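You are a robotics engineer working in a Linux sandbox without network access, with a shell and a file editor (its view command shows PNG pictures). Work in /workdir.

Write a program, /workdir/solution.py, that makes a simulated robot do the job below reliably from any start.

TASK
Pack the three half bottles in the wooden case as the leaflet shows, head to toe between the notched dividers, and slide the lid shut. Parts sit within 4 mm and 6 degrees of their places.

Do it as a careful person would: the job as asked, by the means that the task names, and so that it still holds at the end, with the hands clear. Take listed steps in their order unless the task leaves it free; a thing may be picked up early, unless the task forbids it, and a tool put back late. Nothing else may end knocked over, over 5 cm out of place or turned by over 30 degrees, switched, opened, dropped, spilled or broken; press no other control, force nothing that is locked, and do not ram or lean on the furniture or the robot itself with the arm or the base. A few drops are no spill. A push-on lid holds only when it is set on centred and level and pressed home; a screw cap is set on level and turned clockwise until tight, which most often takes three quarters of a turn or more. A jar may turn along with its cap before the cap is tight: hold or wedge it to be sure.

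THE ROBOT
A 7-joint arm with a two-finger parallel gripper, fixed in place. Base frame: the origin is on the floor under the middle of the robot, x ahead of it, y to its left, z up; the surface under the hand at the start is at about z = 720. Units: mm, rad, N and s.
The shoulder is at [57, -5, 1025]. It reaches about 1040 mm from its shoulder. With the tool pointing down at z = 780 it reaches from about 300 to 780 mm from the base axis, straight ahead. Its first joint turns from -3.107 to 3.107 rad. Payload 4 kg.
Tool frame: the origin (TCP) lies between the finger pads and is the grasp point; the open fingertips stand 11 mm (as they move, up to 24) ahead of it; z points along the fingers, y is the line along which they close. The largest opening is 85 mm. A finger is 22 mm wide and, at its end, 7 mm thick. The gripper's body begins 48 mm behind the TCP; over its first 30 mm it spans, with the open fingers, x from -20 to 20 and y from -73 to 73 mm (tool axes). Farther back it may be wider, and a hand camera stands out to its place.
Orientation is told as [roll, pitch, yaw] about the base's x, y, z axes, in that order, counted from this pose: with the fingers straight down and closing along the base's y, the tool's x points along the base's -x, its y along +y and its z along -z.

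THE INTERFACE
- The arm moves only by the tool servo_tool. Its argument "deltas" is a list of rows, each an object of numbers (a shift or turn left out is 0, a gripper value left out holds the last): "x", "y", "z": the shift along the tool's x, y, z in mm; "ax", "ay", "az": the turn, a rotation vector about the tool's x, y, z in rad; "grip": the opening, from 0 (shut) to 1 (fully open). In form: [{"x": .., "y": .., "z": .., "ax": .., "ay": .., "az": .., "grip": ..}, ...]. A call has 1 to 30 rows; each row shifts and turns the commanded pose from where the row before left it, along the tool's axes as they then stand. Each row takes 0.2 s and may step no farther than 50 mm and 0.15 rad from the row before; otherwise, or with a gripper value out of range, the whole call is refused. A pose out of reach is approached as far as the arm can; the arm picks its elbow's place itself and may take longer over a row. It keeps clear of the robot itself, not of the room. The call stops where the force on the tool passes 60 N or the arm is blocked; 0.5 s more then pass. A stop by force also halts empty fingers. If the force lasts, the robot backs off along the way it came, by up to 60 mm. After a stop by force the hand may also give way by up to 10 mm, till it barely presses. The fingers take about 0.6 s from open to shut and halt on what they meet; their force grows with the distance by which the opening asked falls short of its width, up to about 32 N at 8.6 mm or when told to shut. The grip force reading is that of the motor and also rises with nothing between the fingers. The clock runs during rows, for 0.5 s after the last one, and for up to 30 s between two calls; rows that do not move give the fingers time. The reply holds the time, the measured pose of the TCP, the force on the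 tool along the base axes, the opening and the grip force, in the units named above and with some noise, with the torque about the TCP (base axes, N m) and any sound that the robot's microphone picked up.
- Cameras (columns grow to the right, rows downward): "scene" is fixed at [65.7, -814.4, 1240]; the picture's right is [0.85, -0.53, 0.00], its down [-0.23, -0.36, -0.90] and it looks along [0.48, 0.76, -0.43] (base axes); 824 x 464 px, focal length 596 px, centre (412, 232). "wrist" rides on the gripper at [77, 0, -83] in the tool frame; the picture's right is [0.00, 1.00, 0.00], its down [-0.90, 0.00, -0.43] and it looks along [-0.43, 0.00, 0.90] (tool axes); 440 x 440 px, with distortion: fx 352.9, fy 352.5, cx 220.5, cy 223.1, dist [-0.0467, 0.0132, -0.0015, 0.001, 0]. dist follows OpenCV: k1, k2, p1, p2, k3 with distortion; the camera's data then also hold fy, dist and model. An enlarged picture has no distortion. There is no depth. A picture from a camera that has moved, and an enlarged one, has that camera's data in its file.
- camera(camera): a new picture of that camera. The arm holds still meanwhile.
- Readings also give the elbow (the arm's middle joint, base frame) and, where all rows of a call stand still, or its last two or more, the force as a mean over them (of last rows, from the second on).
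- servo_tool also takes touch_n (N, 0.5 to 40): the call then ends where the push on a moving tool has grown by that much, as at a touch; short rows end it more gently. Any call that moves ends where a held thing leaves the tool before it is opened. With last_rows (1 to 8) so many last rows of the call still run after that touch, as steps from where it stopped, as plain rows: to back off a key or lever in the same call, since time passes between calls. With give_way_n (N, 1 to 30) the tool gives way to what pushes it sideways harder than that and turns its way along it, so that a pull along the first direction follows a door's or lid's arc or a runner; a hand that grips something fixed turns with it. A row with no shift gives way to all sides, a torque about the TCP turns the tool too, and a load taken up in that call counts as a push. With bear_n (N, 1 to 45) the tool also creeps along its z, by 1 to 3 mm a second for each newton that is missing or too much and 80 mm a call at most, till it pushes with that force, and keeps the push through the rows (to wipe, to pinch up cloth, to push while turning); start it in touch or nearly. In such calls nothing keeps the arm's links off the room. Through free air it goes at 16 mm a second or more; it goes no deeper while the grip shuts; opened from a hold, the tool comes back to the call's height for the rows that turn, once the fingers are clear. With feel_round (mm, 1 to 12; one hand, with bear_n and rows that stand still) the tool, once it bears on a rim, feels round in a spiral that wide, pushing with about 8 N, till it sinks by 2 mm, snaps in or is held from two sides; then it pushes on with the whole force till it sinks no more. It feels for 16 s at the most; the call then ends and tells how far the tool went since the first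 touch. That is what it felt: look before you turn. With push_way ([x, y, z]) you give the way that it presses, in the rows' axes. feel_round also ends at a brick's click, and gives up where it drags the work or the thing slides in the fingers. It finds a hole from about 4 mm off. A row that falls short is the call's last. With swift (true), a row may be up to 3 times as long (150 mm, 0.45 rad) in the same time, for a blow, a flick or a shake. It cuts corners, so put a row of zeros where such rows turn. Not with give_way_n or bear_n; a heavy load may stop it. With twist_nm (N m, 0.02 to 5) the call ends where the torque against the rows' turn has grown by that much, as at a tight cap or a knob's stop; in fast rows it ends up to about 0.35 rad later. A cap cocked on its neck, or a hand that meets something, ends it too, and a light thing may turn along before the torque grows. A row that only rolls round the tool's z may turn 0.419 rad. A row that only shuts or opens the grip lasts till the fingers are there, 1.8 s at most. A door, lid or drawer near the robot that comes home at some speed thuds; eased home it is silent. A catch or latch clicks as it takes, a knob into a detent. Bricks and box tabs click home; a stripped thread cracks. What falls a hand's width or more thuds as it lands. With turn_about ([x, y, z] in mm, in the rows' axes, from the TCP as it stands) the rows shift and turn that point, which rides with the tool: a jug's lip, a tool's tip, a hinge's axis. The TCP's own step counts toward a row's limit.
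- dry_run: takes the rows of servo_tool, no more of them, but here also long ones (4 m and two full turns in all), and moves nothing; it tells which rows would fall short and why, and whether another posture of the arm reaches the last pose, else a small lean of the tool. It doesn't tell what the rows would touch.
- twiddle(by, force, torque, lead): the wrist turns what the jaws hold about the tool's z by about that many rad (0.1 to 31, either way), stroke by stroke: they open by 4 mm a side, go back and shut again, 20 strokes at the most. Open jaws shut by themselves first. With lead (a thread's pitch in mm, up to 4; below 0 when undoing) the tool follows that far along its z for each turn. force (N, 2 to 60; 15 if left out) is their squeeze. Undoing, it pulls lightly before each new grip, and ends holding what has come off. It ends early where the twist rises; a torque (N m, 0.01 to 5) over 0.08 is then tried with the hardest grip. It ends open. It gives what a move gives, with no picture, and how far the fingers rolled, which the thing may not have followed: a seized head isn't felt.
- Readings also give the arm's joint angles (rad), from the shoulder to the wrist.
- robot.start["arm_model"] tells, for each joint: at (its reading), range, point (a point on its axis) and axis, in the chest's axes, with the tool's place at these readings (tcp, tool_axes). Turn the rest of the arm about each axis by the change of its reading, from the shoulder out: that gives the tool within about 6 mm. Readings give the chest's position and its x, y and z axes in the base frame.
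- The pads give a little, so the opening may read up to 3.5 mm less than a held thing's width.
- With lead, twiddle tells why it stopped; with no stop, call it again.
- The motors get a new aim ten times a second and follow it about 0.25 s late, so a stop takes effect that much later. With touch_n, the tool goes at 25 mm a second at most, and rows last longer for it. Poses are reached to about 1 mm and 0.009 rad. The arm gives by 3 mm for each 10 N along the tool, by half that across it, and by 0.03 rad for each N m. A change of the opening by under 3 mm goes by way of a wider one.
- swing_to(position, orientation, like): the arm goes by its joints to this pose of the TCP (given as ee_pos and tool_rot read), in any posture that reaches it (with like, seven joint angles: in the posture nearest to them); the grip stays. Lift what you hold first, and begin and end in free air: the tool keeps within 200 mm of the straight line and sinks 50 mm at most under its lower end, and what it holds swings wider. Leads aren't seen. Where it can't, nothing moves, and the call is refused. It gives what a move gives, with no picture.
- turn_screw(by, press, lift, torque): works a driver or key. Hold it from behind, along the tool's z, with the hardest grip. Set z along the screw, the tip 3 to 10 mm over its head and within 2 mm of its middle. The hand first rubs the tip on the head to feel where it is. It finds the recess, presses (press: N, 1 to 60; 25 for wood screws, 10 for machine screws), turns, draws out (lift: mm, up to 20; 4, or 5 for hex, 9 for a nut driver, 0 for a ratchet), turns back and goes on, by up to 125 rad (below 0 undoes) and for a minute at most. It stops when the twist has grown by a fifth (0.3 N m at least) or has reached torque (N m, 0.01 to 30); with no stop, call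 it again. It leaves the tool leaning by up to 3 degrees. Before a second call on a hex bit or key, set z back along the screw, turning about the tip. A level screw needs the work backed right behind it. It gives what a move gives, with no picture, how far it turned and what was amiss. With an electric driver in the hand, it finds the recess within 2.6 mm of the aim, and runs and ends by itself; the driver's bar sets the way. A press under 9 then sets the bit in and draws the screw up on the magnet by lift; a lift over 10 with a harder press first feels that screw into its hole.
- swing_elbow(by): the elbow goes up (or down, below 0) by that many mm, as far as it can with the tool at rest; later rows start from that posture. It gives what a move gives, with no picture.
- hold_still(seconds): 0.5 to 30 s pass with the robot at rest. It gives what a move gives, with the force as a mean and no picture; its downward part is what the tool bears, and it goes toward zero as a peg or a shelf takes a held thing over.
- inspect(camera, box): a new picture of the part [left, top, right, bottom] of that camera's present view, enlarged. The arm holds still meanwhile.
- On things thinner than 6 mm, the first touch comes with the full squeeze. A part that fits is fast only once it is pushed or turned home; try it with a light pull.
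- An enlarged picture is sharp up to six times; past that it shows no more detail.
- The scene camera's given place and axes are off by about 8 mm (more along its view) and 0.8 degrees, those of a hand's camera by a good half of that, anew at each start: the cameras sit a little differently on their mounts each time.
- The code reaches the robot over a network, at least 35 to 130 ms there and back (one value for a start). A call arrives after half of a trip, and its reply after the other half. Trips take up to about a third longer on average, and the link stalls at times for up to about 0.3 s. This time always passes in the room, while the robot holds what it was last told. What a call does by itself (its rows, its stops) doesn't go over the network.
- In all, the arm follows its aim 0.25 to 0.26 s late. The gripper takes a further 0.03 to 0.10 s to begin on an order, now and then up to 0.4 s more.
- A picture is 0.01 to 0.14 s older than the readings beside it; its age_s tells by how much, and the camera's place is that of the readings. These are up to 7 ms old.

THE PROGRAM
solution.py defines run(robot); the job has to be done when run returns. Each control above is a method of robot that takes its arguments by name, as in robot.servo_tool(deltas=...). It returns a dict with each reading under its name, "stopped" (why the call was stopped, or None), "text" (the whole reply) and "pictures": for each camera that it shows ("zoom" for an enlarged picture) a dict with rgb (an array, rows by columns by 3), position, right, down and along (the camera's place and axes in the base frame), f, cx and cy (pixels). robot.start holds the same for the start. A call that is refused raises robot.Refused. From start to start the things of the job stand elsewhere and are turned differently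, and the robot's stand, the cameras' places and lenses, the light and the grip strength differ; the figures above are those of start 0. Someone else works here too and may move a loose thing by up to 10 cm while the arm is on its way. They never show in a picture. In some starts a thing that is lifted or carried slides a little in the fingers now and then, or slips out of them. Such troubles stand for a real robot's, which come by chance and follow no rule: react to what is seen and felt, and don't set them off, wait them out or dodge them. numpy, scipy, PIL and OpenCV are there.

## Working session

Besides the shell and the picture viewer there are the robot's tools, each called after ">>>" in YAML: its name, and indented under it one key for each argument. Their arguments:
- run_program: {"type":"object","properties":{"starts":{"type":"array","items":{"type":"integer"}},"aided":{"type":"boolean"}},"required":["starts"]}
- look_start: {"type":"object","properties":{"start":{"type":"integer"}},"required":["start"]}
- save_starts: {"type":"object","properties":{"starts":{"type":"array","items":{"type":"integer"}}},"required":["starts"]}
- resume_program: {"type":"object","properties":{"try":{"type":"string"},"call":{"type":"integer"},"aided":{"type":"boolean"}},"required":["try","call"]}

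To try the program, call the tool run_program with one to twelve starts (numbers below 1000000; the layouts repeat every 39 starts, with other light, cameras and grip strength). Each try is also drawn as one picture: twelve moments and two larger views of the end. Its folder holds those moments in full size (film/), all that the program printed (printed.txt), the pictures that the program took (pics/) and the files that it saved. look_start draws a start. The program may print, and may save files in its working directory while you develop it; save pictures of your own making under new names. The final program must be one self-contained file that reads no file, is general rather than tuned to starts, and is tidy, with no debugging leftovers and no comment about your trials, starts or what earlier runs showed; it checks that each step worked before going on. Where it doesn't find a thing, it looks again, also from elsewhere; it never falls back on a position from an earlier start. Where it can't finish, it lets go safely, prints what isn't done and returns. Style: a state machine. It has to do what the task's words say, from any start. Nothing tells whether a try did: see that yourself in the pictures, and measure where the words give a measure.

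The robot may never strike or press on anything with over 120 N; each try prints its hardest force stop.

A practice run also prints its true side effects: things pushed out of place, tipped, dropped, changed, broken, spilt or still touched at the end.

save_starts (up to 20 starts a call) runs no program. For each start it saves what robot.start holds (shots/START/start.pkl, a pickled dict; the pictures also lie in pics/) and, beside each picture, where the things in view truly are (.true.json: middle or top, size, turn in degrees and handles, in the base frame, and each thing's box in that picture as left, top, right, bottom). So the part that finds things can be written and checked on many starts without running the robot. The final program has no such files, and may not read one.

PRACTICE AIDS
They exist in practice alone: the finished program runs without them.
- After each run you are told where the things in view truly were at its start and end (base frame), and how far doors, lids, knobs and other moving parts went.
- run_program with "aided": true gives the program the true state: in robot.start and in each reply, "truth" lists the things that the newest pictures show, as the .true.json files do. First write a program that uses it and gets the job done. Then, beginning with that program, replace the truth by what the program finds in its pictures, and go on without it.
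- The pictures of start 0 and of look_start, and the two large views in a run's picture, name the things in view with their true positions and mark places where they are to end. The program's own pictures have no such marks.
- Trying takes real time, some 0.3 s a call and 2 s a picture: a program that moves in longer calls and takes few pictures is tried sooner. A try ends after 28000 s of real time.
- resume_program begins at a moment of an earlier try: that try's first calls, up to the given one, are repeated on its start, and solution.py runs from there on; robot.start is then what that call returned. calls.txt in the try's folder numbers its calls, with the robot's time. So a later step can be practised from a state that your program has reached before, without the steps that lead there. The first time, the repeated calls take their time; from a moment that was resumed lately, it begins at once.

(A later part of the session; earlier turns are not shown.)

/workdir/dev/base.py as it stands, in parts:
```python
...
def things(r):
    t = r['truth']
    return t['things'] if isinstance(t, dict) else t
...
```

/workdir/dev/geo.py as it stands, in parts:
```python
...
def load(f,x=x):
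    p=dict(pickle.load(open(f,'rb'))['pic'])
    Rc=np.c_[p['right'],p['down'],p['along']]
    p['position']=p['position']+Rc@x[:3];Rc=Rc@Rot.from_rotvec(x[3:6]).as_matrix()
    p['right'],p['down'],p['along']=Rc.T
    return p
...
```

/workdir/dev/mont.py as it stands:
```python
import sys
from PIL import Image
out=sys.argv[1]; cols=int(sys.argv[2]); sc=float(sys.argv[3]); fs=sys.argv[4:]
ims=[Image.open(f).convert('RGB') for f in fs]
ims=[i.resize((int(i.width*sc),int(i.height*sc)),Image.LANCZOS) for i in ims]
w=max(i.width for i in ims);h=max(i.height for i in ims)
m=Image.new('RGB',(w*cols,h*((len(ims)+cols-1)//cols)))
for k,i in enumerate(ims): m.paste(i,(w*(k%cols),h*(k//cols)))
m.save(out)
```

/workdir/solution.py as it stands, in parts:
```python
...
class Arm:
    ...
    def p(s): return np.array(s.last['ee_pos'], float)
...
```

View /tmp/a.png

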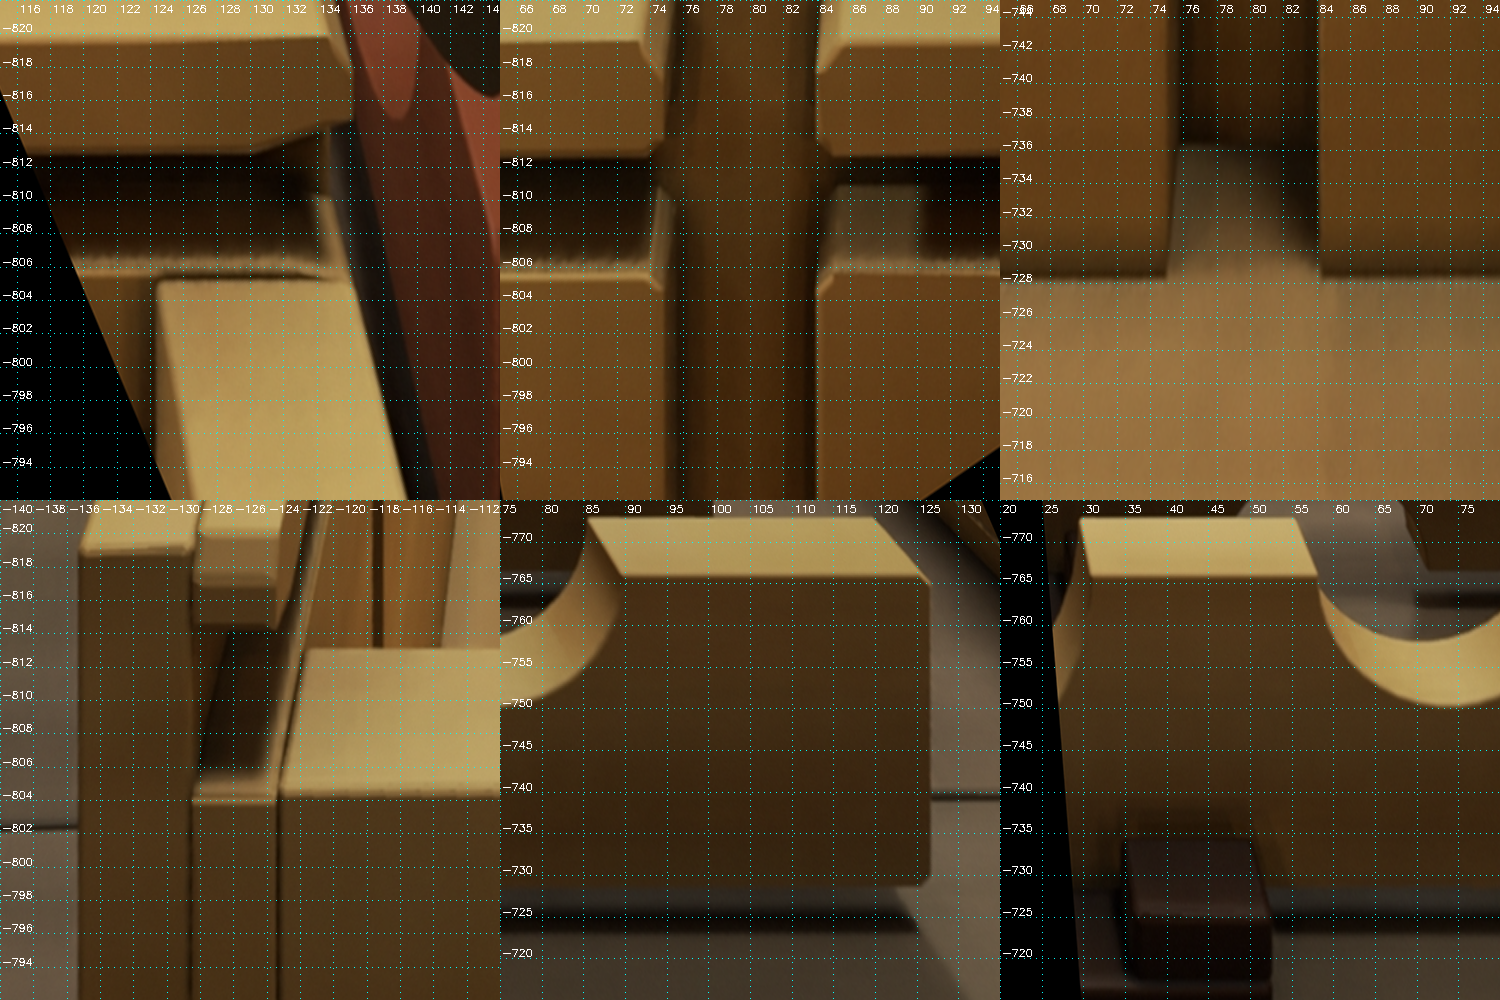

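View /tmp/b.png

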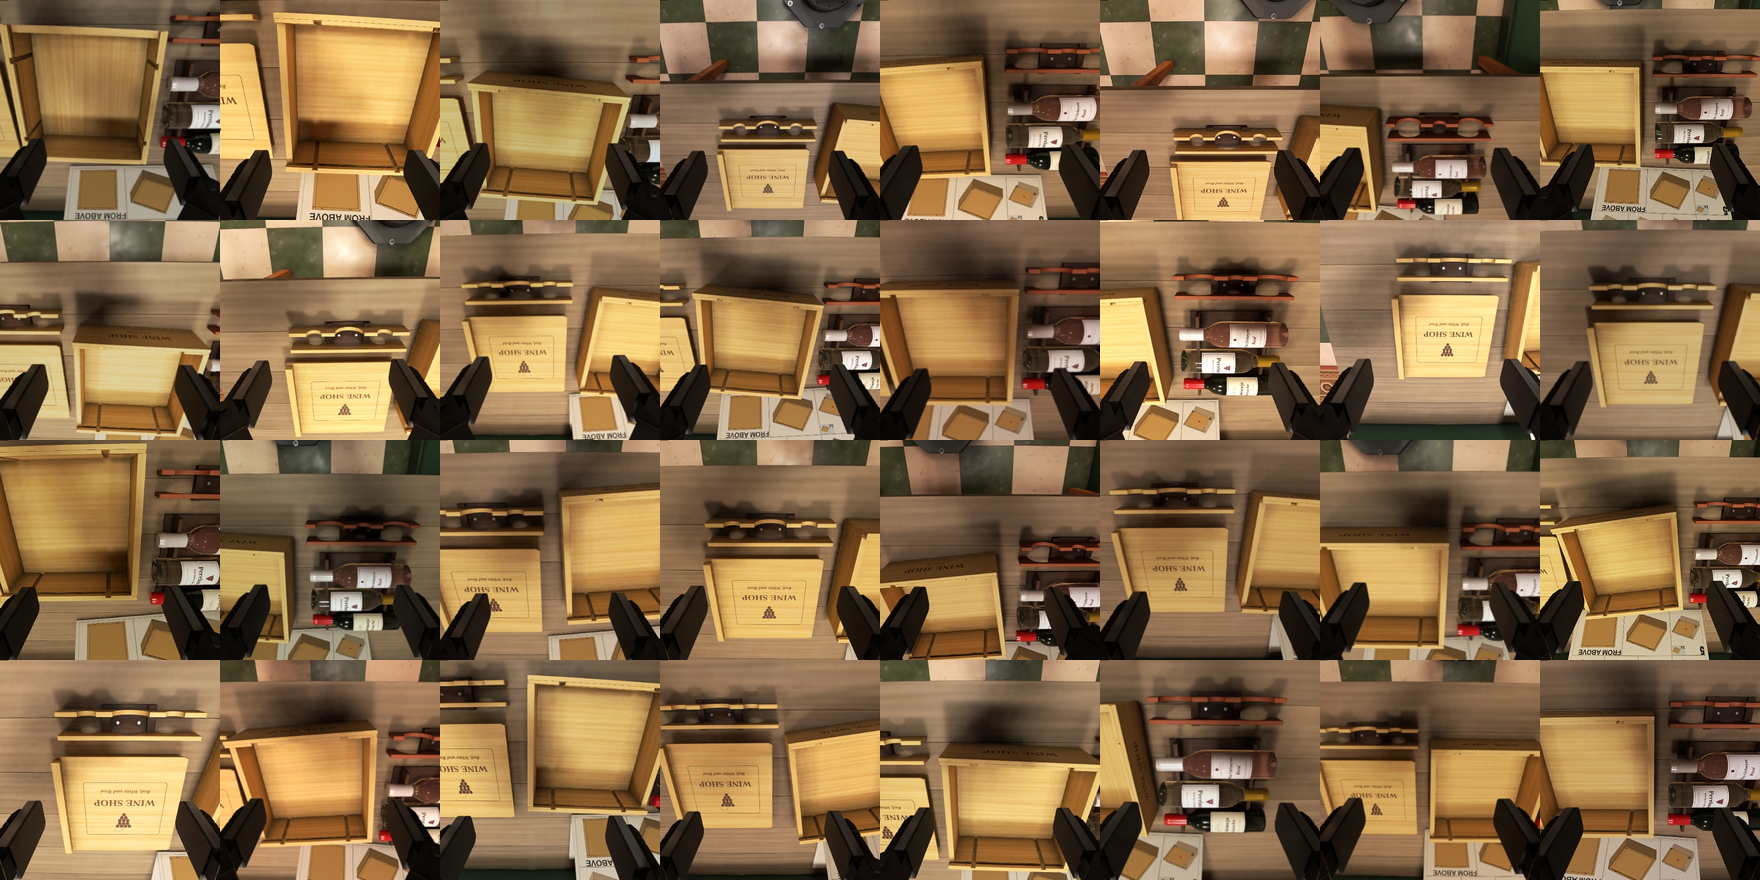

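```bash
cd /workdir
mkdir -p src; cat > src/a_head.py <<'EOF'
"""Pack three half bottles between notched dividers in a wooden case and slide its lid shut.

Units are mm, rad, N and s. A pose is a 4 x 4 matrix in the robot's base frame.
"""
import itertools
import math

import cv2
import numpy as np
from scipy import fft, ndimage
from scipy.spatial.transform import Rotation

TABLE_Z = 720.0

# The case: origin on the table under its middle, +x toward the mouth where the lid goes in.
CASE_HALF_X, CASE_HALF_Y, WALL = 137.0, 135.0, 12.0
CASE_FLOOR, CASE_RIM = 6.0, 97.4
GROOVE_LOW, GROOVE_HIGH = 83.4, 90.6
SLOT_X, SLOT_BACK = 80.0, 128.0

# A divider: origin in its middle, x along it, z up.
DIVIDER_HALF_LENGTH, DIVIDER_HALF_THICK, DIVIDER_HALF_HEIGHT = 127.0, 4.0, 19.0
NOTCH_PITCH, BODY_NOTCH, NECK_NOTCH = 74.0, 30.5, 15.5

# A bottle: origin on its axis at half its length, +x toward the neck.
BOTTLE_HALF_LENGTH, BOTTLE_RADIUS, NECK_RADIUS = 120.0, 30.0, 15.0

# The lid: origin in the middle of its underside, +x toward the batten.
LID_HALF_X, LID_HALF_Y, LID_THICK = 130.5, 127.0, 6.0
BATTEN_WIDTH, BATTEN_HALF_LENGTH, BATTEN_TOP = 16.0, 122.0, 22.0

X, Y, Z = np.eye(3)


# ---------------------------------------------------------------- poses

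def pose(position=(0.0, 0.0, 0.0), turn=(0.0, 0.0, 0.0)):
    """The pose at a position, turned by a rotation vector."""
    matrix = np.eye(4)
    matrix[:3, :3] = Rotation.from_rotvec(np.asarray(turn, float)).as_matrix()
    matrix[:3, 3] = position
    return matrix


def turned(axis, angle):
    return pose(turn=axis * angle)


def inverse(matrix):
    result = np.eye(4)
    result[:3, :3] = matrix[:3, :3].T
    result[:3, 3] = -matrix[:3, :3].T @ matrix[:3, 3]
    return result


def carried(matrix, points):
    """Points given in a pose's own frame, in the frame that the pose is given in."""
    return np.asarray(points, float) @ matrix[:3, :3].T + matrix[:3, 3]


def shifted(matrix, offset):
    """The pose moved along the base's axes."""
    return pose(offset) @ matrix


def turn_of(matrix):
    return Rotation.from_matrix(matrix[:3, :3]).as_rotvec()


def yaw_of(matrix):
    return math.atan2(matrix[1, 0], matrix[0, 0])


def wrapped(angle):
    return (angle + math.pi) % (2 * math.pi) - math.pi


def norm(vector):
    return float(np.linalg.norm(vector))


def apart(first, second):
    """The distance and the angle between two poses."""
    step = inverse(first) @ second
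    return norm(step[:3, 3]), norm(turn_of(step))


def between(first, second, share):
    result = first @ pose(turn=share * turn_of(inverse(first) @ second))
    result[:3, 3] = first[:3, 3] + share * (second[:3, 3] - first[:3, 3])
    return result


TOOL_DOWN = turned(Y, math.pi)
CAMERA_ON_TOOL = pose((77.0, 0.0, -83.3), -0.4448 * Y) @ turned(Z, math.pi / 2)
EOF
cat > src/c_vision.py <<'EOF'


# ---------------------------------------------------------------- pictures

class Shot:
    """A picture of the wrist camera, with the camera's place as the robot tells it."""

    def __init__(self, picture):
        self.rgb = picture["rgb"].astype(np.float32)
        self.told = pose(picture["position"])
        axes = np.c_[picture["right"], picture["down"], picture["along"]]
        self.told[:3, :3] = Rotation.from_matrix(axes).as_matrix()
        self.tool = self.told @ inverse(CAMERA_ON_TOOL)
        self.focal = np.array([picture["f"], picture.get("fy", picture["f"])])
        self.centre = np.array([picture["cx"], picture["cy"]]) - 0.5
        self.dist = picture.get("dist", np.zeros(5))
        self.layers = {}

    def project(self, local):
        """The pixels of points given in the camera's frame."""
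        depth = np.maximum(local[..., 2], 1.0)
        x, y = np.clip(local[..., 0] / depth, -2, 2), np.clip(local[..., 1] / depth, -2, 2)
        k1, k2, p1, p2, k3 = self.dist
        r2 = x * x + y * y
        gain = 1 + r2 * (k1 + r2 * (k2 + r2 * k3))
        u = x * gain + 2 * p1 * x * y + p2 * (r2 + 2 * x * x)
        v = y * gain + p1 * (r2 + 2 * y * y) + 2 * p2 * x * y
        return np.stack([u, v], -1) * self.focal + self.centre

    def inside(self, pixels, margin=3):
        height, width = self.rgb.shape[:2]
        u, v = pixels[..., 0], pixels[..., 1]
        return (u > margin) & (v > margin) & (u < width - 1 - margin) & (v < height - 1 - margin)

    def layer(self, name):
        """The picture as one value for each pixel that is high on a kind of surface, or as colour."""
        if name not in self.layers:
            root = 16 * np.sqrt(cv2.GaussianBlur(self.rgb, (0, 0), 0.6) + 4)
            red, green, blue = root[..., 0], root[..., 1], root[..., 2]
            if name == "pale":
                image = (0.6 * red + 0.7 * green - 0.3 * blue)[..., None]
            elif name == "dark":
                image = (1.8 * red - 0.7 * green - 0.7 * blue)[..., None]
            else:
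                image = np.dstack([(red + green + blue) / 3, red - green, 0.5 * (red + green) - blue])
            self.layers[name] = image
        return self.layers[name]


def sample(image, pixels):
    """An image's channels at pixels of any shape."""
    where = [pixels[..., 1], pixels[..., 0]]
    return np.stack([ndimage.map_coordinates(image[..., k], where, order=1, mode="nearest")
                     for k in range(image.shape[2])], -1)


def behind_boxes(eye, points, boxes):
    """Which points the boxes (pairs of corners) hide from the eye."""
    hidden = np.zeros(points.shape[:-1], bool)
    ray = points - eye
    ray = np.where(np.abs(ray) < 1e-6, 1e-6, ray)
    end = 1 - 1.0 / np.linalg.norm(ray, axis=-1)
    for low, high in boxes:
        first, second = (np.asarray(low) - eye) / ray, (np.asarray(high) - eye) / ray
        enter, leave = np.minimum(first, second).max(-1), np.maximum(first, second).min(-1)
        hidden |= (enter < leave) & (enter < end) & (leave > 0)
    return hidden


def finger_boxes(opening):
    """Boxes in the tool's frame that enclose the fingers and their links."""
    half, tip = opening / 2, tip_reach(opening)
    boxes = []
    for low, high in (((-13, half - 2, tip - 40), (13, half + 14, tip + 2)),
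                      ((-21, half - 3, -90), (21, half + 35, tip - 36))):
        boxes += [(low, high), ((low[0], -high[1], low[2]), (high[0], -low[1], high[2]))]
    return boxes


def tip_reach(opening):
    """How far the fingertips stand ahead of the TCP."""
    return math.sqrt(57.15 ** 2 - (opening / 2 - 5.0) ** 2) - 32.9


# ---------------------------------------------------------------- what the parts look like

def edge(start, end, inward, spacing=5.0):
    """Points along a straight edge: rows of place, direction and the way onto its lit face."""
    start, end = np.array(start, float), np.array(end, float)
    count = max(1, round(norm(end - start) / spacing))
    places = start + np.outer((np.arange(count) + 0.5) / count, end - start)
    direction = (end - start) / norm(end - start)
    return np.c_[places, np.tile(direction, (count, 1)), np.tile(inward, (count, 1))]


def shrunk(low, high, by=0.3):
    return np.array(low, float) + by, np.array(high, float) - by


class Shape:
    """A part's sharp edges, and the boxes by which it hides things."""

    layer = "pale"
    symmetry = 1
    plane = 0.0

    def __init__(self, edges, boxes):
        self.points, self.boxes = np.vstack(edges), boxes

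    def edges(self, eye):
        return self.points[~behind_boxes(eye, self.points[:, :3], self.boxes)]

    def outline(self):
        """The edges that lie in the plane in which the part is searched for."""
        return self.points[np.abs(self.points[:, 2] - self.plane) < 1.0]


class CaseShape(Shape):
    plane = CASE_RIM

    def __init__(self):
        a, b, top, low = CASE_HALF_X, CASE_HALF_Y, CASE_RIM, GROOVE_LOW
        inner_a, inner_b = a - WALL, b - WALL
        edges = [edge((-a, -b, top), (-a, b, top), X),
                 edge((-inner_a, 3 - inner_b, top), (-inner_a, inner_b - 3, top), -X),
                 edge((a, 3 - inner_b, low), (a, inner_b - 3, low), -X),
                 edge((inner_a, 3 - inner_b, low), (inner_a, inner_b - 3, low), X)]
        boxes = [shrunk((-a, -b, 0), (-inner_a, b, top)), shrunk((inner_a, -b, 0), (a, b, low))]
        for s in (-1, 1):
            edges.append(edge((2 - a, s * b, top), (a - 2, s * b, top), -s * Y))
            edges.append(edge((a, s * (SLOT_BACK + 1), top), (a, s * (b - 1), top), -X, 2.0))
            for start, end in ((3 - inner_a, -SLOT_X - 8), (8 - SLOT_X, SLOT_X - 8), (SLOT_X + 8, inner_a)):
                edges.append(edge((start, s * inner_b, top), (end, s * inner_b, top), s * Y))
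            for slot in (-SLOT_X, SLOT_X):
                edges.append(edge((slot - 3, s * SLOT_BACK, top), (slot + 3, s * SLOT_BACK, top), s * Y, 2.0))
            boxes.append(shrunk((-a, min(s * b, s * SLOT_BACK), 0), (a, max(s * b, s * SLOT_BACK), top)))
        super().__init__(edges, boxes)


# ---------------------------------------------------------------- finding and fitting

LEVEL = (0, 1, 5)
UPRIGHT = (0, 1, 2, 5)
FREE = (0, 1, 2, 3, 4, 5)


class Fit:
    """A part's pose, the share of its edges in view that bear it out, and their scatter in pixels."""

    def __init__(self, place, share, seen, scatter):
        self.pose, self.share, self.seen, self.scatter = place, share, seen, scatter


class Vision:
    """Finds the parts in wrist pictures, and learns how the camera really sits on the hand."""

    def __init__(self):
        self.mount = np.eye(4)

    def camera(self, shot):
        return shot.told @ self.mount

    def pixels(self, shot, points):
        return shot.project(carried(inverse(self.camera(shot)), points))

    def in_view(self, shot, points, others=()):
        """Which points are in the picture and hidden neither by the fingers nor by other parts."""
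        eye = self.camera(shot)[:3, 3]
        clear = shot.inside(self.pixels(shot, points))
        for boxes, place in [(finger_boxes(shot.opening), shot.tool), *others]:
            back = inverse(place)
            clear &= ~behind_boxes(carried(back, eye), carried(back, points), boxes)
        return clear

    def match_edges(self, shot, shape, place, reach, others=()):
        """For each edge point in view: the nearest fitting edge in the picture, within reach (mm)."""
        eye = carried(inverse(place), self.camera(shot)[:3, 3])
        rows = shape.edges(eye)
        rows = rows[self.in_view(shot, carried(place, rows[:, :3]), others)]
        if not len(rows):
            return rows[:, :3], np.zeros((0, 2)), np.zeros((0, 2)), np.zeros(0), np.zeros(0)
        at, ahead, within = (self.pixels(shot, carried(place, rows[:, :3] + offset))
                             for offset in (0, 0.5 * rows[:, 3:6], 0.5 * rows[:, 6:9]))
        along = (ahead - at) / np.maximum(np.linalg.norm(ahead - at, axis=1, keepdims=True), 1e-9)
        normal = along[:, ::-1] * (1, -1)
        normal *= np.where(((within - at) * normal).sum(1) < 0, -1, 1)[:, None]
        scale = shot.focal[0] / np.linalg.norm(rows[:, :3] - eye, axis=1)
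        radius = np.maximum(reach * scale, 2.0)
        steps = np.arange(-math.ceil(radius.max()) - 2, math.ceil(radius.max()) + 2.1, 0.5)
        grid = (at[:, None, None] + steps[None, :, None, None] * normal[:, None, None]
                + np.array([-1.2, 0, 1.2])[None, None, :, None] * along[:, None, None])
        profile = sample(shot.layer(shape.layer), grid).mean(2)
        slope = 2 * ndimage.gaussian_filter1d(profile, 1.4, axis=1, order=1, mode="nearest")
        rise = slope[..., 0] if slope.shape[2] == 1 else np.linalg.norm(slope, axis=2)
        peak = (rise >= np.roll(rise, 1, 1)) & (rise > np.roll(rise, -1, 1)) & (np.abs(steps) <= radius[:, None])
        merit = np.where(peak, np.minimum(rise, 12) * np.exp(-(steps / radius[:, None]) ** 2), 0)
        best = np.clip(merit.argmax(1), 1, len(steps) - 2)
        each = np.arange(len(rows))
        before, strength, after = (rise[each, best + k] for k in (-1, 0, 1))
        offset = steps[best] + 0.25 * (before - after) / np.minimum(before - 2 * strength + after, -1e-6)
        found = (merit.max(1) > 0) & (strength > 1.5)
        weight = np.where(found, np.clip(strength / 6, 0, 1), 0)
        return rows[:, :3], at + np.where(found, offset, 0)[:, None] * normal, normal, weight, scale

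    def fit(self, shots, shape, place, freedom=LEVEL, reaches=(6, 3, 1.5, 1), others=(), calibrate=False):
        """Move a part's pose, and if asked the camera's mount, until its edges lie on the pictures'."""
        freedom = list(freedom)
        size = np.array([1, 1, 1, 0.005, 0.005, 0.005])
        misses = weights = np.zeros(0)
        for reach in reaches:
            matches = [self.match_edges(shot, shape, place, reach, others) for shot in shots]
            weights = np.concatenate([match[3] for match in matches])
            if np.count_nonzero(weights) < 12:
                return Fit(place, 0.0, len(weights), math.inf)
            scales = np.concatenate([match[4] for match in matches])

            def changed(step):
                move = np.zeros(6)
                move[freedom] = step[:len(freedom)]
                move *= size
                remount = step[len(freedom):-1] * size if calibrate else np.zeros(6)
                return place @ pose(move[:3], move[3:]), self.mount @ pose(remount[:3], remount[3:])

            def miss(step):
                moved, mount = changed(step)
                return step[-1] + np.concatenate([
                    ((shot.project(carried(inverse(shot.told @ mount) @ moved, points)) - found) * normal).sum(1)
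                    for shot, (points, found, normal, _, _) in zip(shots, matches)])

            step = np.zeros(len(freedom) + 6 * calibrate + 1)
            start = miss(step)
            slopes = np.stack([(miss(1e-3 * unit) - start) / 1e-3 for unit in np.eye(len(step))], 1)
            damping = np.diag(np.r_[np.full(len(step) - 1, 0.01), 20.0])
            for tolerance in np.geomspace(1.0, 0.25, 8):
                misses = start + slopes @ step
                trust = weights / (1 + (misses / np.maximum(tolerance * reach * scales, 0.4)) ** 2) ** 2
                step = -np.linalg.solve(slopes.T @ (trust[:, None] * slopes) + damping, slopes.T @ (trust * start))
            misses = miss(step)
            place, self.mount = changed(step)
        good = (weights > 0) & (np.abs(misses) < np.maximum(0.7 * scales, 0.9))
        scatter = float(np.sqrt(np.mean(misses[good] ** 2))) if good.any() else math.inf
        return Fit(place, float(good.mean()), len(good), scatter)
EOF
cat > dev/lib.py <<'EOF'
import glob,pickle,sys
for _f in sorted(glob.glob('/workdir/src/*.py')):
    exec(compile(open(_f).read(),_f,'exec'))
def load(f):
    d=pickle.load(open(f,'rb'));s=Shot(d['pic']);s.opening=d.get('width',85.0);return s
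def draw(v,shot,shape,place,sc=2,im=None,others=(),reach=1.0):
    if im is None: im=cv2.resize(shot.rgb.astype(np.uint8)[:,:,::-1],None,fx=sc,fy=sc,interpolation=cv2.INTER_CUBIC)
    pts,found,n,w,_=v.match_edges(shot,shape,place,reach,others)
    at=v.pixels(shot,carried(place,pts))
    for a,f,k in zip(at,found,w):
        ok=k>0 and norm(a-f)<1
        cv2.circle(im,tuple(int(round(t*8)) for t in (a+0.5)*sc-0.5),8,(0,255,0) if ok else (255,0,255),-1,cv2.LINE_AA,3)
    return im
def tile(ims,cols,f='/tmp/a.png'):
    ims=list(ims)+[np.zeros_like(ims[0])]*(-len(ims)%cols)
    cv2.imwrite(f,np.vstack([np.hstack(ims[i:i+cols]) for i in range(0,len(ims),cols)]))
def show(T): return '%s yaw %.2f tilt %s'%(T[:3,3].round(2),math.degrees(yaw_of(T)),np.degrees(T[2,:2]).round(2))
np.set_printoptions(suppress=True,linewidth=170)
EOF
cat > dev/t1.py <<'EOF'
exec(open('/workdir/dev/lib.py').read())
import time
print(CAMERA_ON_TOOL.round(4))
S={n:load(f'/workdir/runs/005_start0/{n}.pkl') for n in 'c0 c1 c2 c3 c4 c5 c6 m0 m1 m2 m3 m2_0 m2_1 m3_0 m3_1 m0_0 m0_1'.split()}
S['z']=load('/workdir/runs/004_start0/case2_z.pkl');S['w']=load('/workdir/runs/004_start0/case2.pkl')
C=CaseShape()
for names in ['c0 c1 c2 c3 c4 c5 c6','c0 c1 c2 c3 c4 c5 c6 m0 m1 m2 m3','c0 c1 c3 c4','c1 c3 c4 c6']:
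  for fr in (UPRIGHT,LEVEL):
    v=Vision();t=time.time()
    shots=[S[n] for n in names.split()]
    f=v.fit(shots,C,pose((565,5,720),Z*math.radians(178)),fr,(12,8,5,3,2,1.5,1,1),calibrate=True)
    print(names,show(f.pose),round(f.share,2),f.seen,round(f.scatter,3),v.mount[:3,3].round(2),turn_of(v.mount).round(4),round(time.time()-t,2))
v=Vision();shots=[S[n] for n in 'c0 c1 c2 c3 c4 c5 c6 m0 m1 m2 m3'.split()]
f=v.fit(shots,C,pose((565,5,720),Z*math.radians(178)),UPRIGHT,(12,8,5,3,2,1.5,1,1),calibrate=True)
for n in 'c0 c1 c2 c3 c4 c5 c6 m0 m1 m2 m3 w z'.split():
    g=v.fit([S[n]],C,f.pose,UPRIGHT);print(n,show(g.pose),round(g.share,2),g.seen,round(g.scatter,3))
tile([draw(v,S[n],C,f.pose,1.3) for n in 'c1 c3 c6 m2_0 m2_1 m3_0'.split()],3)
pickle.dump((v.mount,f.pose),open('/workdir/dev/m0.pkl','wb'))
EOF
python3 dev/t1.py
```

```text
[[  0.      -0.9027  -0.4303  77.    ]
 [  1.       0.       0.       0.    ]
 [  0.      -0.4303   0.9027 -83.3   ]
 [  0.       0.       0.       1.    ]]
c0 c1 c2 c3 c4 c5 c6 [565.36   5.24 720.04] yaw 177.57 tilt [0. 0.] 0.96 2608 0.249 [ 2.62  3.36 -7.44] [ 0.0073  0.0063 -0.0005] 0.59
c0 c1 c2 c3 c4 c5 c6 [565.36   5.24 720.  ] yaw 177.58 tilt [0. 0.] 0.96 2609 0.249 [ 2.61  3.32 -7.4 ] [ 0.0072  0.0063 -0.0005] 0.48
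c0 c1 c2 c3 c4 c5 c6 m0 m1 m2 m3 [565.37   5.3  719.88] yaw 177.60 tilt [0. 0.] 0.96 3188 0.272 [ 2.7   2.85 -7.2 ] [ 0.0063  0.0061 -0.001 ] 0.69
c0 c1 c2 c3 c4 c5 c6 m0 m1 m2 m3 [565.37   5.3  720.  ] yaw 177.60 tilt [0. 0.] 0.96 3184 0.271 [ 2.7   2.92 -7.31] [ 0.0063  0.0061 -0.001 ] 0.79
c0 c1 c3 c4 [565.37   5.18 719.71] yaw 177.38 tilt [0. 0.] 0.98 1497 0.207 [ 3.26  3.38 -7.26] [0.0075 0.0047 0.0022] 0.31
c0 c1 c3 c4 [565.38   5.18 720.  ] yaw 177.38 tilt [0. 0.] 0.98 1494 0.208 [ 3.29  3.59 -7.52] [0.0077 0.0046 0.0022] 0.29
c1 c3 c4 c6 [565.39   5.2  720.47] yaw 177.14 tilt [0. 0.] 0.96 1468 0.238 [ 3.92  3.84 -7.79] [0.0078 0.0025 0.0061] 0.26
c1 c3 c4 c6 [565.4    5.22 720.  ] yaw 177.23 tilt [0. 0.] 0.96 1478 0.242 [ 3.66  3.46 -7.37] [0.0074 0.0033 0.0048] 0.29
c0 [565.4    5.16 719.58] yaw 177.56 tilt [0. 0.] 0.98 375 0.181
c1 [565.39   5.03 719.6 ] yaw 177.57 tilt [0. 0.] 1.0 370 0.213
c2 [565.27   5.28 719.88] yaw 177.63 tilt [0. 0.] 1.0 381 0.269
c3 [565.29   5.39 719.8 ] yaw 177.59 tilt [0. 0.] 0.93 372 0.21
c4 [565.29   5.27 719.56] yaw 177.59 tilt [0. 0.] 1.0 387 0.186
c5 [565.58   5.36 719.92] yaw 177.60 tilt [0. 0.] 0.93 369 0.21
c6 [565.24   5.41 720.12] yaw 177.65 tilt [0. 0.] 0.91 360 0.248
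m0 [564.49   5.23 720.29] yaw 177.63 tilt [0. 0.] 0.91 216 0.235
m1 [565.56   5.13 720.04] yaw 177.73 tilt [0. 0.] 1.0 116 0.175
m2 [565.04   6.79 718.32] yaw 177.59 tilt [0. 0.] 0.97 128 0.395
m3 [565.67   4.78 721.1 ] yaw 177.60 tilt [0. 0.] 0.99 117 0.233
w [565.29   5.16 719.86] yaw 177.64 tilt [0. 0.] 1.0 306 0.253
z [565.23   5.19 719.93] yaw 177.64 tilt [0. 0.] 0.99 306 0.232
```

View /tmp/a.png

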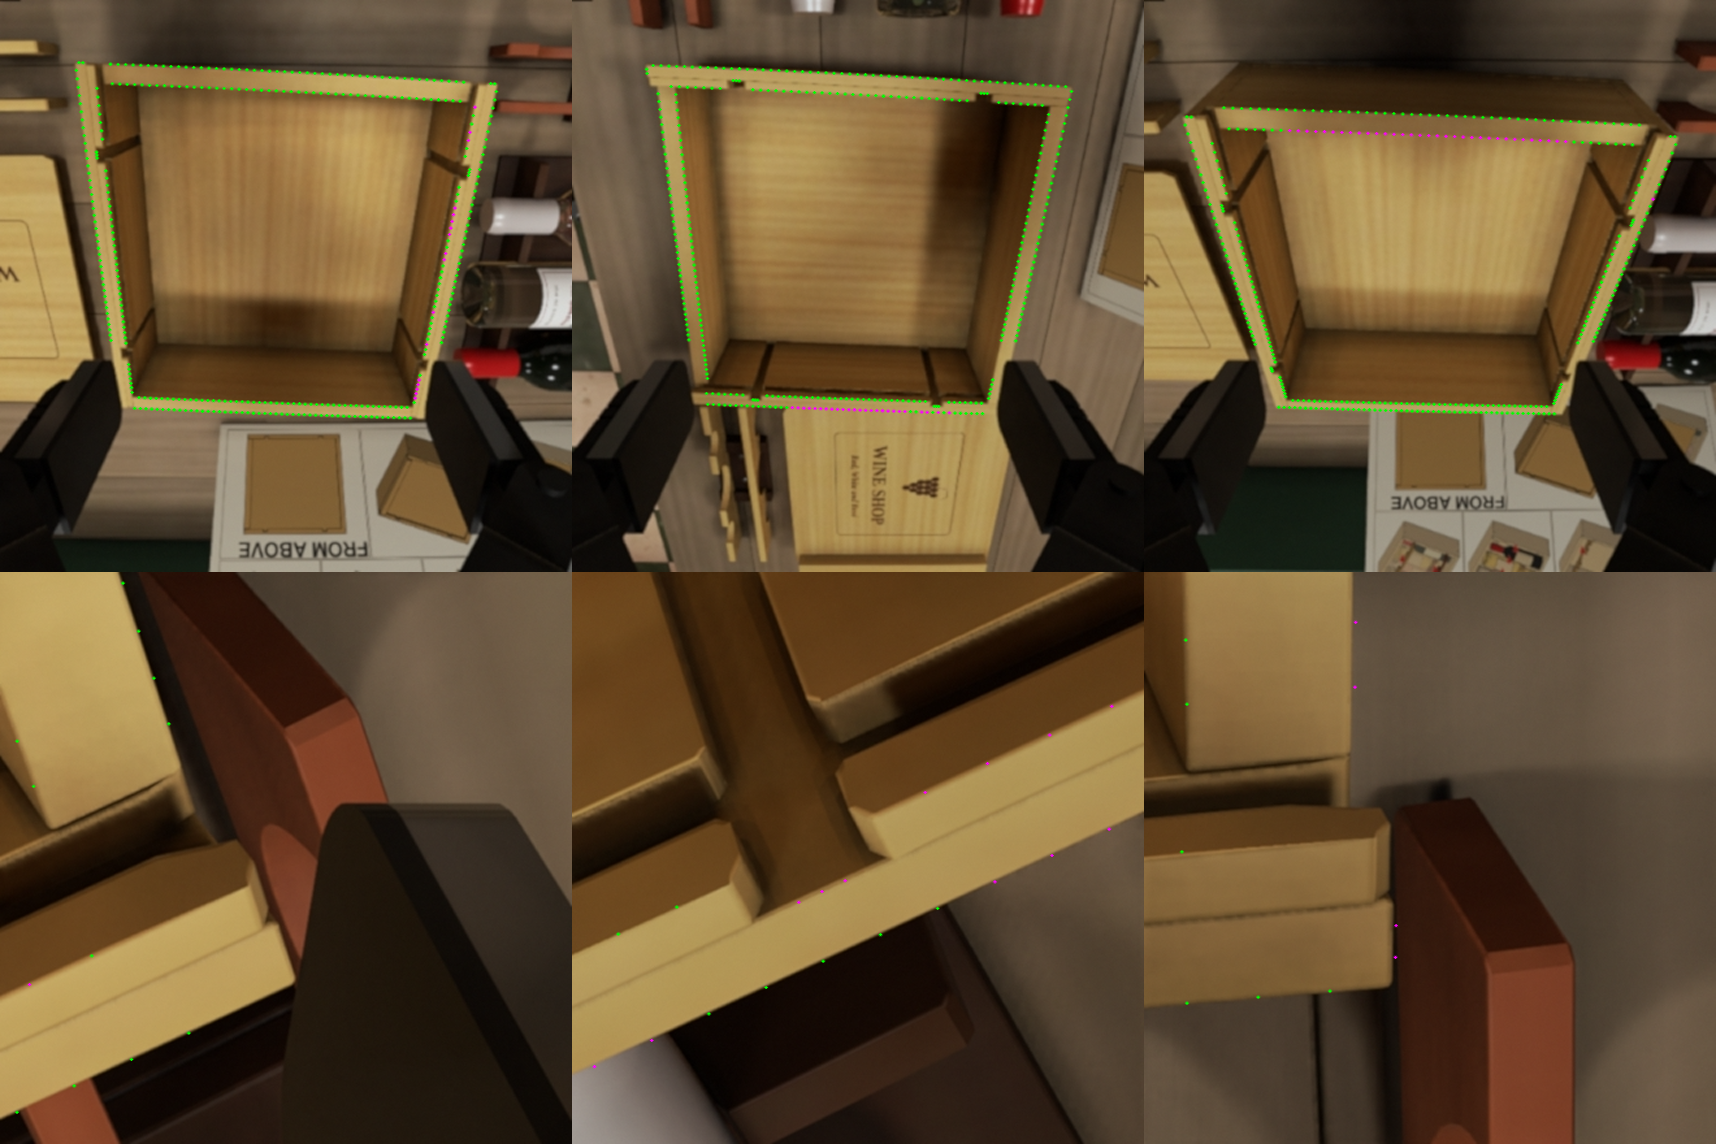

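```bash
cd /workdir; cat > src/b_arm.py <<'EOF'


# ---------------------------------------------------------------- the arm

def tool_pose(position, heading, lean=(0.0, 0.0, 0.0)):
    """The tool pointing down, turned by a heading, then leaned by a rotation vector in the base's axes."""
    return pose(position, lean) @ turned(Z, heading) @ TOOL_DOWN


def heading_of(tool):
    _, _, z, w = Rotation.from_matrix((tool @ inverse(TOOL_DOWN))[:3, :3]).as_quat()
    return wrapped(2 * math.atan2(z, w))


class Kinematics:
    """The arm's joints, from the model that the robot gives at the start."""

    def __init__(self, start):
        model = start["arm_model"]
        chest = pose(start["chest position"])
        chest[:3, :3] = np.array(start["chest axes"]).T
        self.rest = np.array(model["at"])
        self.low, self.high = np.array(model["range"]).T
        self.points = carried(chest, model["point"])
        self.axes = np.array(model["axis"]) @ chest[:3, :3].T
        self.axes /= np.linalg.norm(self.axes, axis=1, keepdims=True)
        self.tool = pose(model["tcp"])
        self.tool[:3, :3] = Rotation.from_matrix(np.array(model["tool_axes"]).T).as_matrix()
        self.tool = chest @ self.tool
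        self.wrist = carried(inverse(self.tool), self.points[5])

    def forward(self, joints):
        """The tool's pose, and a point and the direction of each joint's axis."""
        turns = Rotation.from_rotvec(self.axes * (joints - self.rest)[:, None]).as_matrix()
        chain, link = np.eye(4), np.eye(4)
        points, axes = np.zeros((7, 3)), np.zeros((7, 3))
        for k in range(7):
            points[k], axes[k] = carried(chain, self.points[k]), chain[:3, :3] @ self.axes[k]
            link[:3, :3], link[:3, 3] = turns[k], self.points[k] - turns[k] @ self.points[k]
            chain = chain @ link
        return chain @ self.tool, points, axes

    def azimuth(self, tool):
        x, y, _ = carried(tool, self.wrist) - self.points[0]
        return math.atan2(y, x)

    def last_joint(self, tool):
        """About where the last joint stands at a tool pose, with the elbow up."""
        return wrapped(math.pi + heading_of(tool) - self.azimuth(tool))


class Arm:
    """Moves the tool by poses in the base frame and keeps the latest readings."""

    def __init__(self, robot):
        self.robot = robot
        self.reply = robot.start
        self.kinematics = Kinematics(robot.start)
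        self.bias = np.zeros(3)
        self.bias = Shot(robot.start["pictures"]["wrist"]).tool[:3, 3] - self.pose[:3, 3]

    @property
    def pose(self):
        result = pose(np.array(self.reply["ee_pos"]) + self.bias)
        result[:3, :3] = Rotation.from_euler("xyz", self.reply["tool_rot"]).as_matrix()
        return result @ TOOL_DOWN

    @property
    def joints(self):
        return np.array(self.reply["joint angles"])

    @property
    def opening(self):
        return self.reply["width"]

    def path(self, start, goal, wrist, step, turn):
        """Poses from start to goal, spinning the way round that the last joint allows."""
        azimuth, last_joint = self.kinematics.azimuth, self.kinematics.last_joint
        spin = wrapped(heading_of(goal) - heading_of(start))
        wanted = last_joint(goal) - wrist + azimuth(goal) - azimuth(start)
        if abs(spin) > 0.05 or abs(wanted - spin) < 5.0:
            spin += 2 * math.pi * round((wanted - spin) / (2 * math.pi))
        unspun = goal.copy()
        unspun[:3, :3] = (turned(Z, -spin) @ goal)[:3, :3]
        distance, tilt = apart(start, unspun)
        count = max(1, math.ceil(max(distance / step, (abs(spin) + tilt) / turn)))
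        speeds = np.r_[0.4, np.ones(count), 0.6, 0.25] if count > 1 else np.ones(1)
        poses = []
        for share in np.cumsum(speeds) / speeds.sum():
            poses.append(between(start, unspun, share))
            poses[-1][:3, :3] = (turned(Z, share * spin) @ poses[-1])[:3, :3]
        return poses

    @staticmethod
    def rows(start, poses):
        result = []
        for before, after in zip([start, *poses], poses):
            step = inverse(before) @ after
            values = np.r_[step[:3, 3], turn_of(step)]
            result.append(dict(zip(("x", "y", "z", "ax", "ay", "az"), map(float, values))))
        return result

    def send(self, rows, **options):
        """Run rows; tells why they were stopped, or None."""
        for first in range(0, len(rows), 30):
            self.reply = self.robot.servo_tool(deltas=rows[first:first + 30], **options)
            if self.reply["stopped"]:
                return self.reply["stopped"]
        return None

    def move(self, goal, step=45.0, turn=0.14, **options):
        start = self.pose
        return self.send(self.rows(start, self.path(start, goal, self.joints[6], step, turn)), **options)

    def grip(self, opening):
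        self.send([{"grip": float(np.clip(opening / 85.0, 0, 1))}])

    def shot(self, box=None):
        """A picture of the wrist camera with the arm at rest."""
        if box is None:
            shot = Shot(self.robot.camera(camera="wrist")["pictures"]["wrist"])
        else:
            shot = Shot(self.robot.inspect(camera="wrist", box=box)["pictures"]["zoom"])
        shot.opening = self.opening
        return shot
EOF
cat > dev/log.py <<'EOF'


# ---- development log
import pickle as _pk
class _Log:
    def __init__(s, robot):
        s._r = robot; s.start = robot.start; s.Refused = robot.Refused; s.calls = []; s.tag = ''
    def __getattr__(s, n):
        f = getattr(s._r, n)
        def g(**k):
            r = f(**k)
            rec = {a: b for a, b in r.items() if a != 'pictures'}
            rec['pics'] = {c: {a: b for a, b in p.items()} for c, p in r.get('pictures', {}).items()}
            s.calls.append((n, s.tag, k, rec))
            return r
        return g
    def save(s):
        _pk.dump(({a: b for a, b in s.start.items()}, s.calls), open('log.pkl', 'wb'))
def _sh(T): return '%s yaw %.2f tilt %s' % (T[:3,3].round(2), math.degrees(yaw_of(T)), np.degrees(T[2,:2]).round(2))
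def _st(arm, tag=''):
    r = arm.reply
    print(tag, 't', r['time'], arm.pose[:3,3].round(1), r['tool_rot'], 'F', r['wrist_force'], r.get('mean force',''), 'T', r['torque'], 'w', r['width'], r['grip_force'], 'q', np.round(r['joint angles'],2), r['stopped'] or '')
np.set_printoptions(suppress=True, linewidth=200)
EOF
cat > dev/e1.py <<'EOF'
def look_pose(target, distance, heading, lean):
    tool = tool_pose((0,0,0), heading, lean)
    cam = tool @ CAMERA_ON_TOOL
    aim = carried(cam, np.array([0,-0.13,1.0])*distance)
    return shifted(tool, np.asarray(target)-aim)
def run(robot):
    robot = _Log(robot)
    try: _run(robot)
    finally: robot.save()
def _run(robot):
    a = Arm(robot); print(a.bias)
    th = robot.start['truth']
    def view(tag, T):
        robot.tag = tag
        a.move(T); _st(a, tag); print('    err', np.round(apart(a.pose, T),4), 'pred j7 %.2f'%a.kinematics.last_joint(T))
        a.send([{},{}]); _st(a,'    ')
        a.shot()
    pi = math.pi
    side = 1 if a.pose[1,3] > 0 else -1
    for y in (50+side*300, 50, 50-side*300):
        view('survey', look_pose((590,y,760), 450, -pi, -0.35*Y))
    T = {}
    for n,tag,k,rec in robot.calls:
        for t in rec.get('truth') or []: T.setdefault(t['name'],{})[t['tilt']] = t
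    c = np.array(T['wooden case'][0]['centre']); c[2]=815
    view('cal', look_pose(c+(0,-70,0), 380, -pi, -0.3*Y))
    view('cal', look_pose(c+(0,70,0), 380, -pi, -0.3*Y))
    view('cal', look_pose(c, 330, -pi/2, -0.15*Y))
    view('cal', look_pose(c, 310, -pi, -0.75*Y))
    view('cal', look_pose(c, 330, -3*pi/2, -0.15*Y))
    w = np.array(T['wide notched divider'][0]['centre']); n = np.array(T['narrow notched divider'][0]['centre'])
    view('nar', look_pose(n+(20,0,0), 280, -3*pi/2, 0*Y))
    view('lid', look_pose(np.array(T['sliding lid'][0]['centre']), 330, -pi, -0.4*Y))
    view('wide', look_pose(w+(20,0,0), 280, -pi/2, 0*Y))
    view('bott', look_pose(np.array(T['white wine half bottle'][90]['centre']), 280, -pi, -0.4*Y))
    s = a.pose
    r = robot.dry_run(deltas=a.rows(s,[shifted(s,(100,0,0)),shifted(s,(400,0,0))])); print({k:v for k,v in r.items() if k!='truth'})
    r = robot.dry_run(deltas=a.rows(s,[s@turned(Z,2.0),s@turned(Z,4.0)])); print({k:v for k,v in r.items() if k!='truth'})
    r = robot.dry_run(deltas=a.rows(s,[shifted(s,(-10,0,0))])); print({k:v for k,v in r.items() if k!='truth'})
EOF
cat > dev/mk.sh <<'EOF'
#!/bin/bash
cd /workdir; cat src/*.py dev/log.py "$@" > solution.py; python3 -m py_compile solution.py
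EOF
chmod +x dev/mk.sh; dev/mk.sh dev/e1.py
```

```text
(no output)
```

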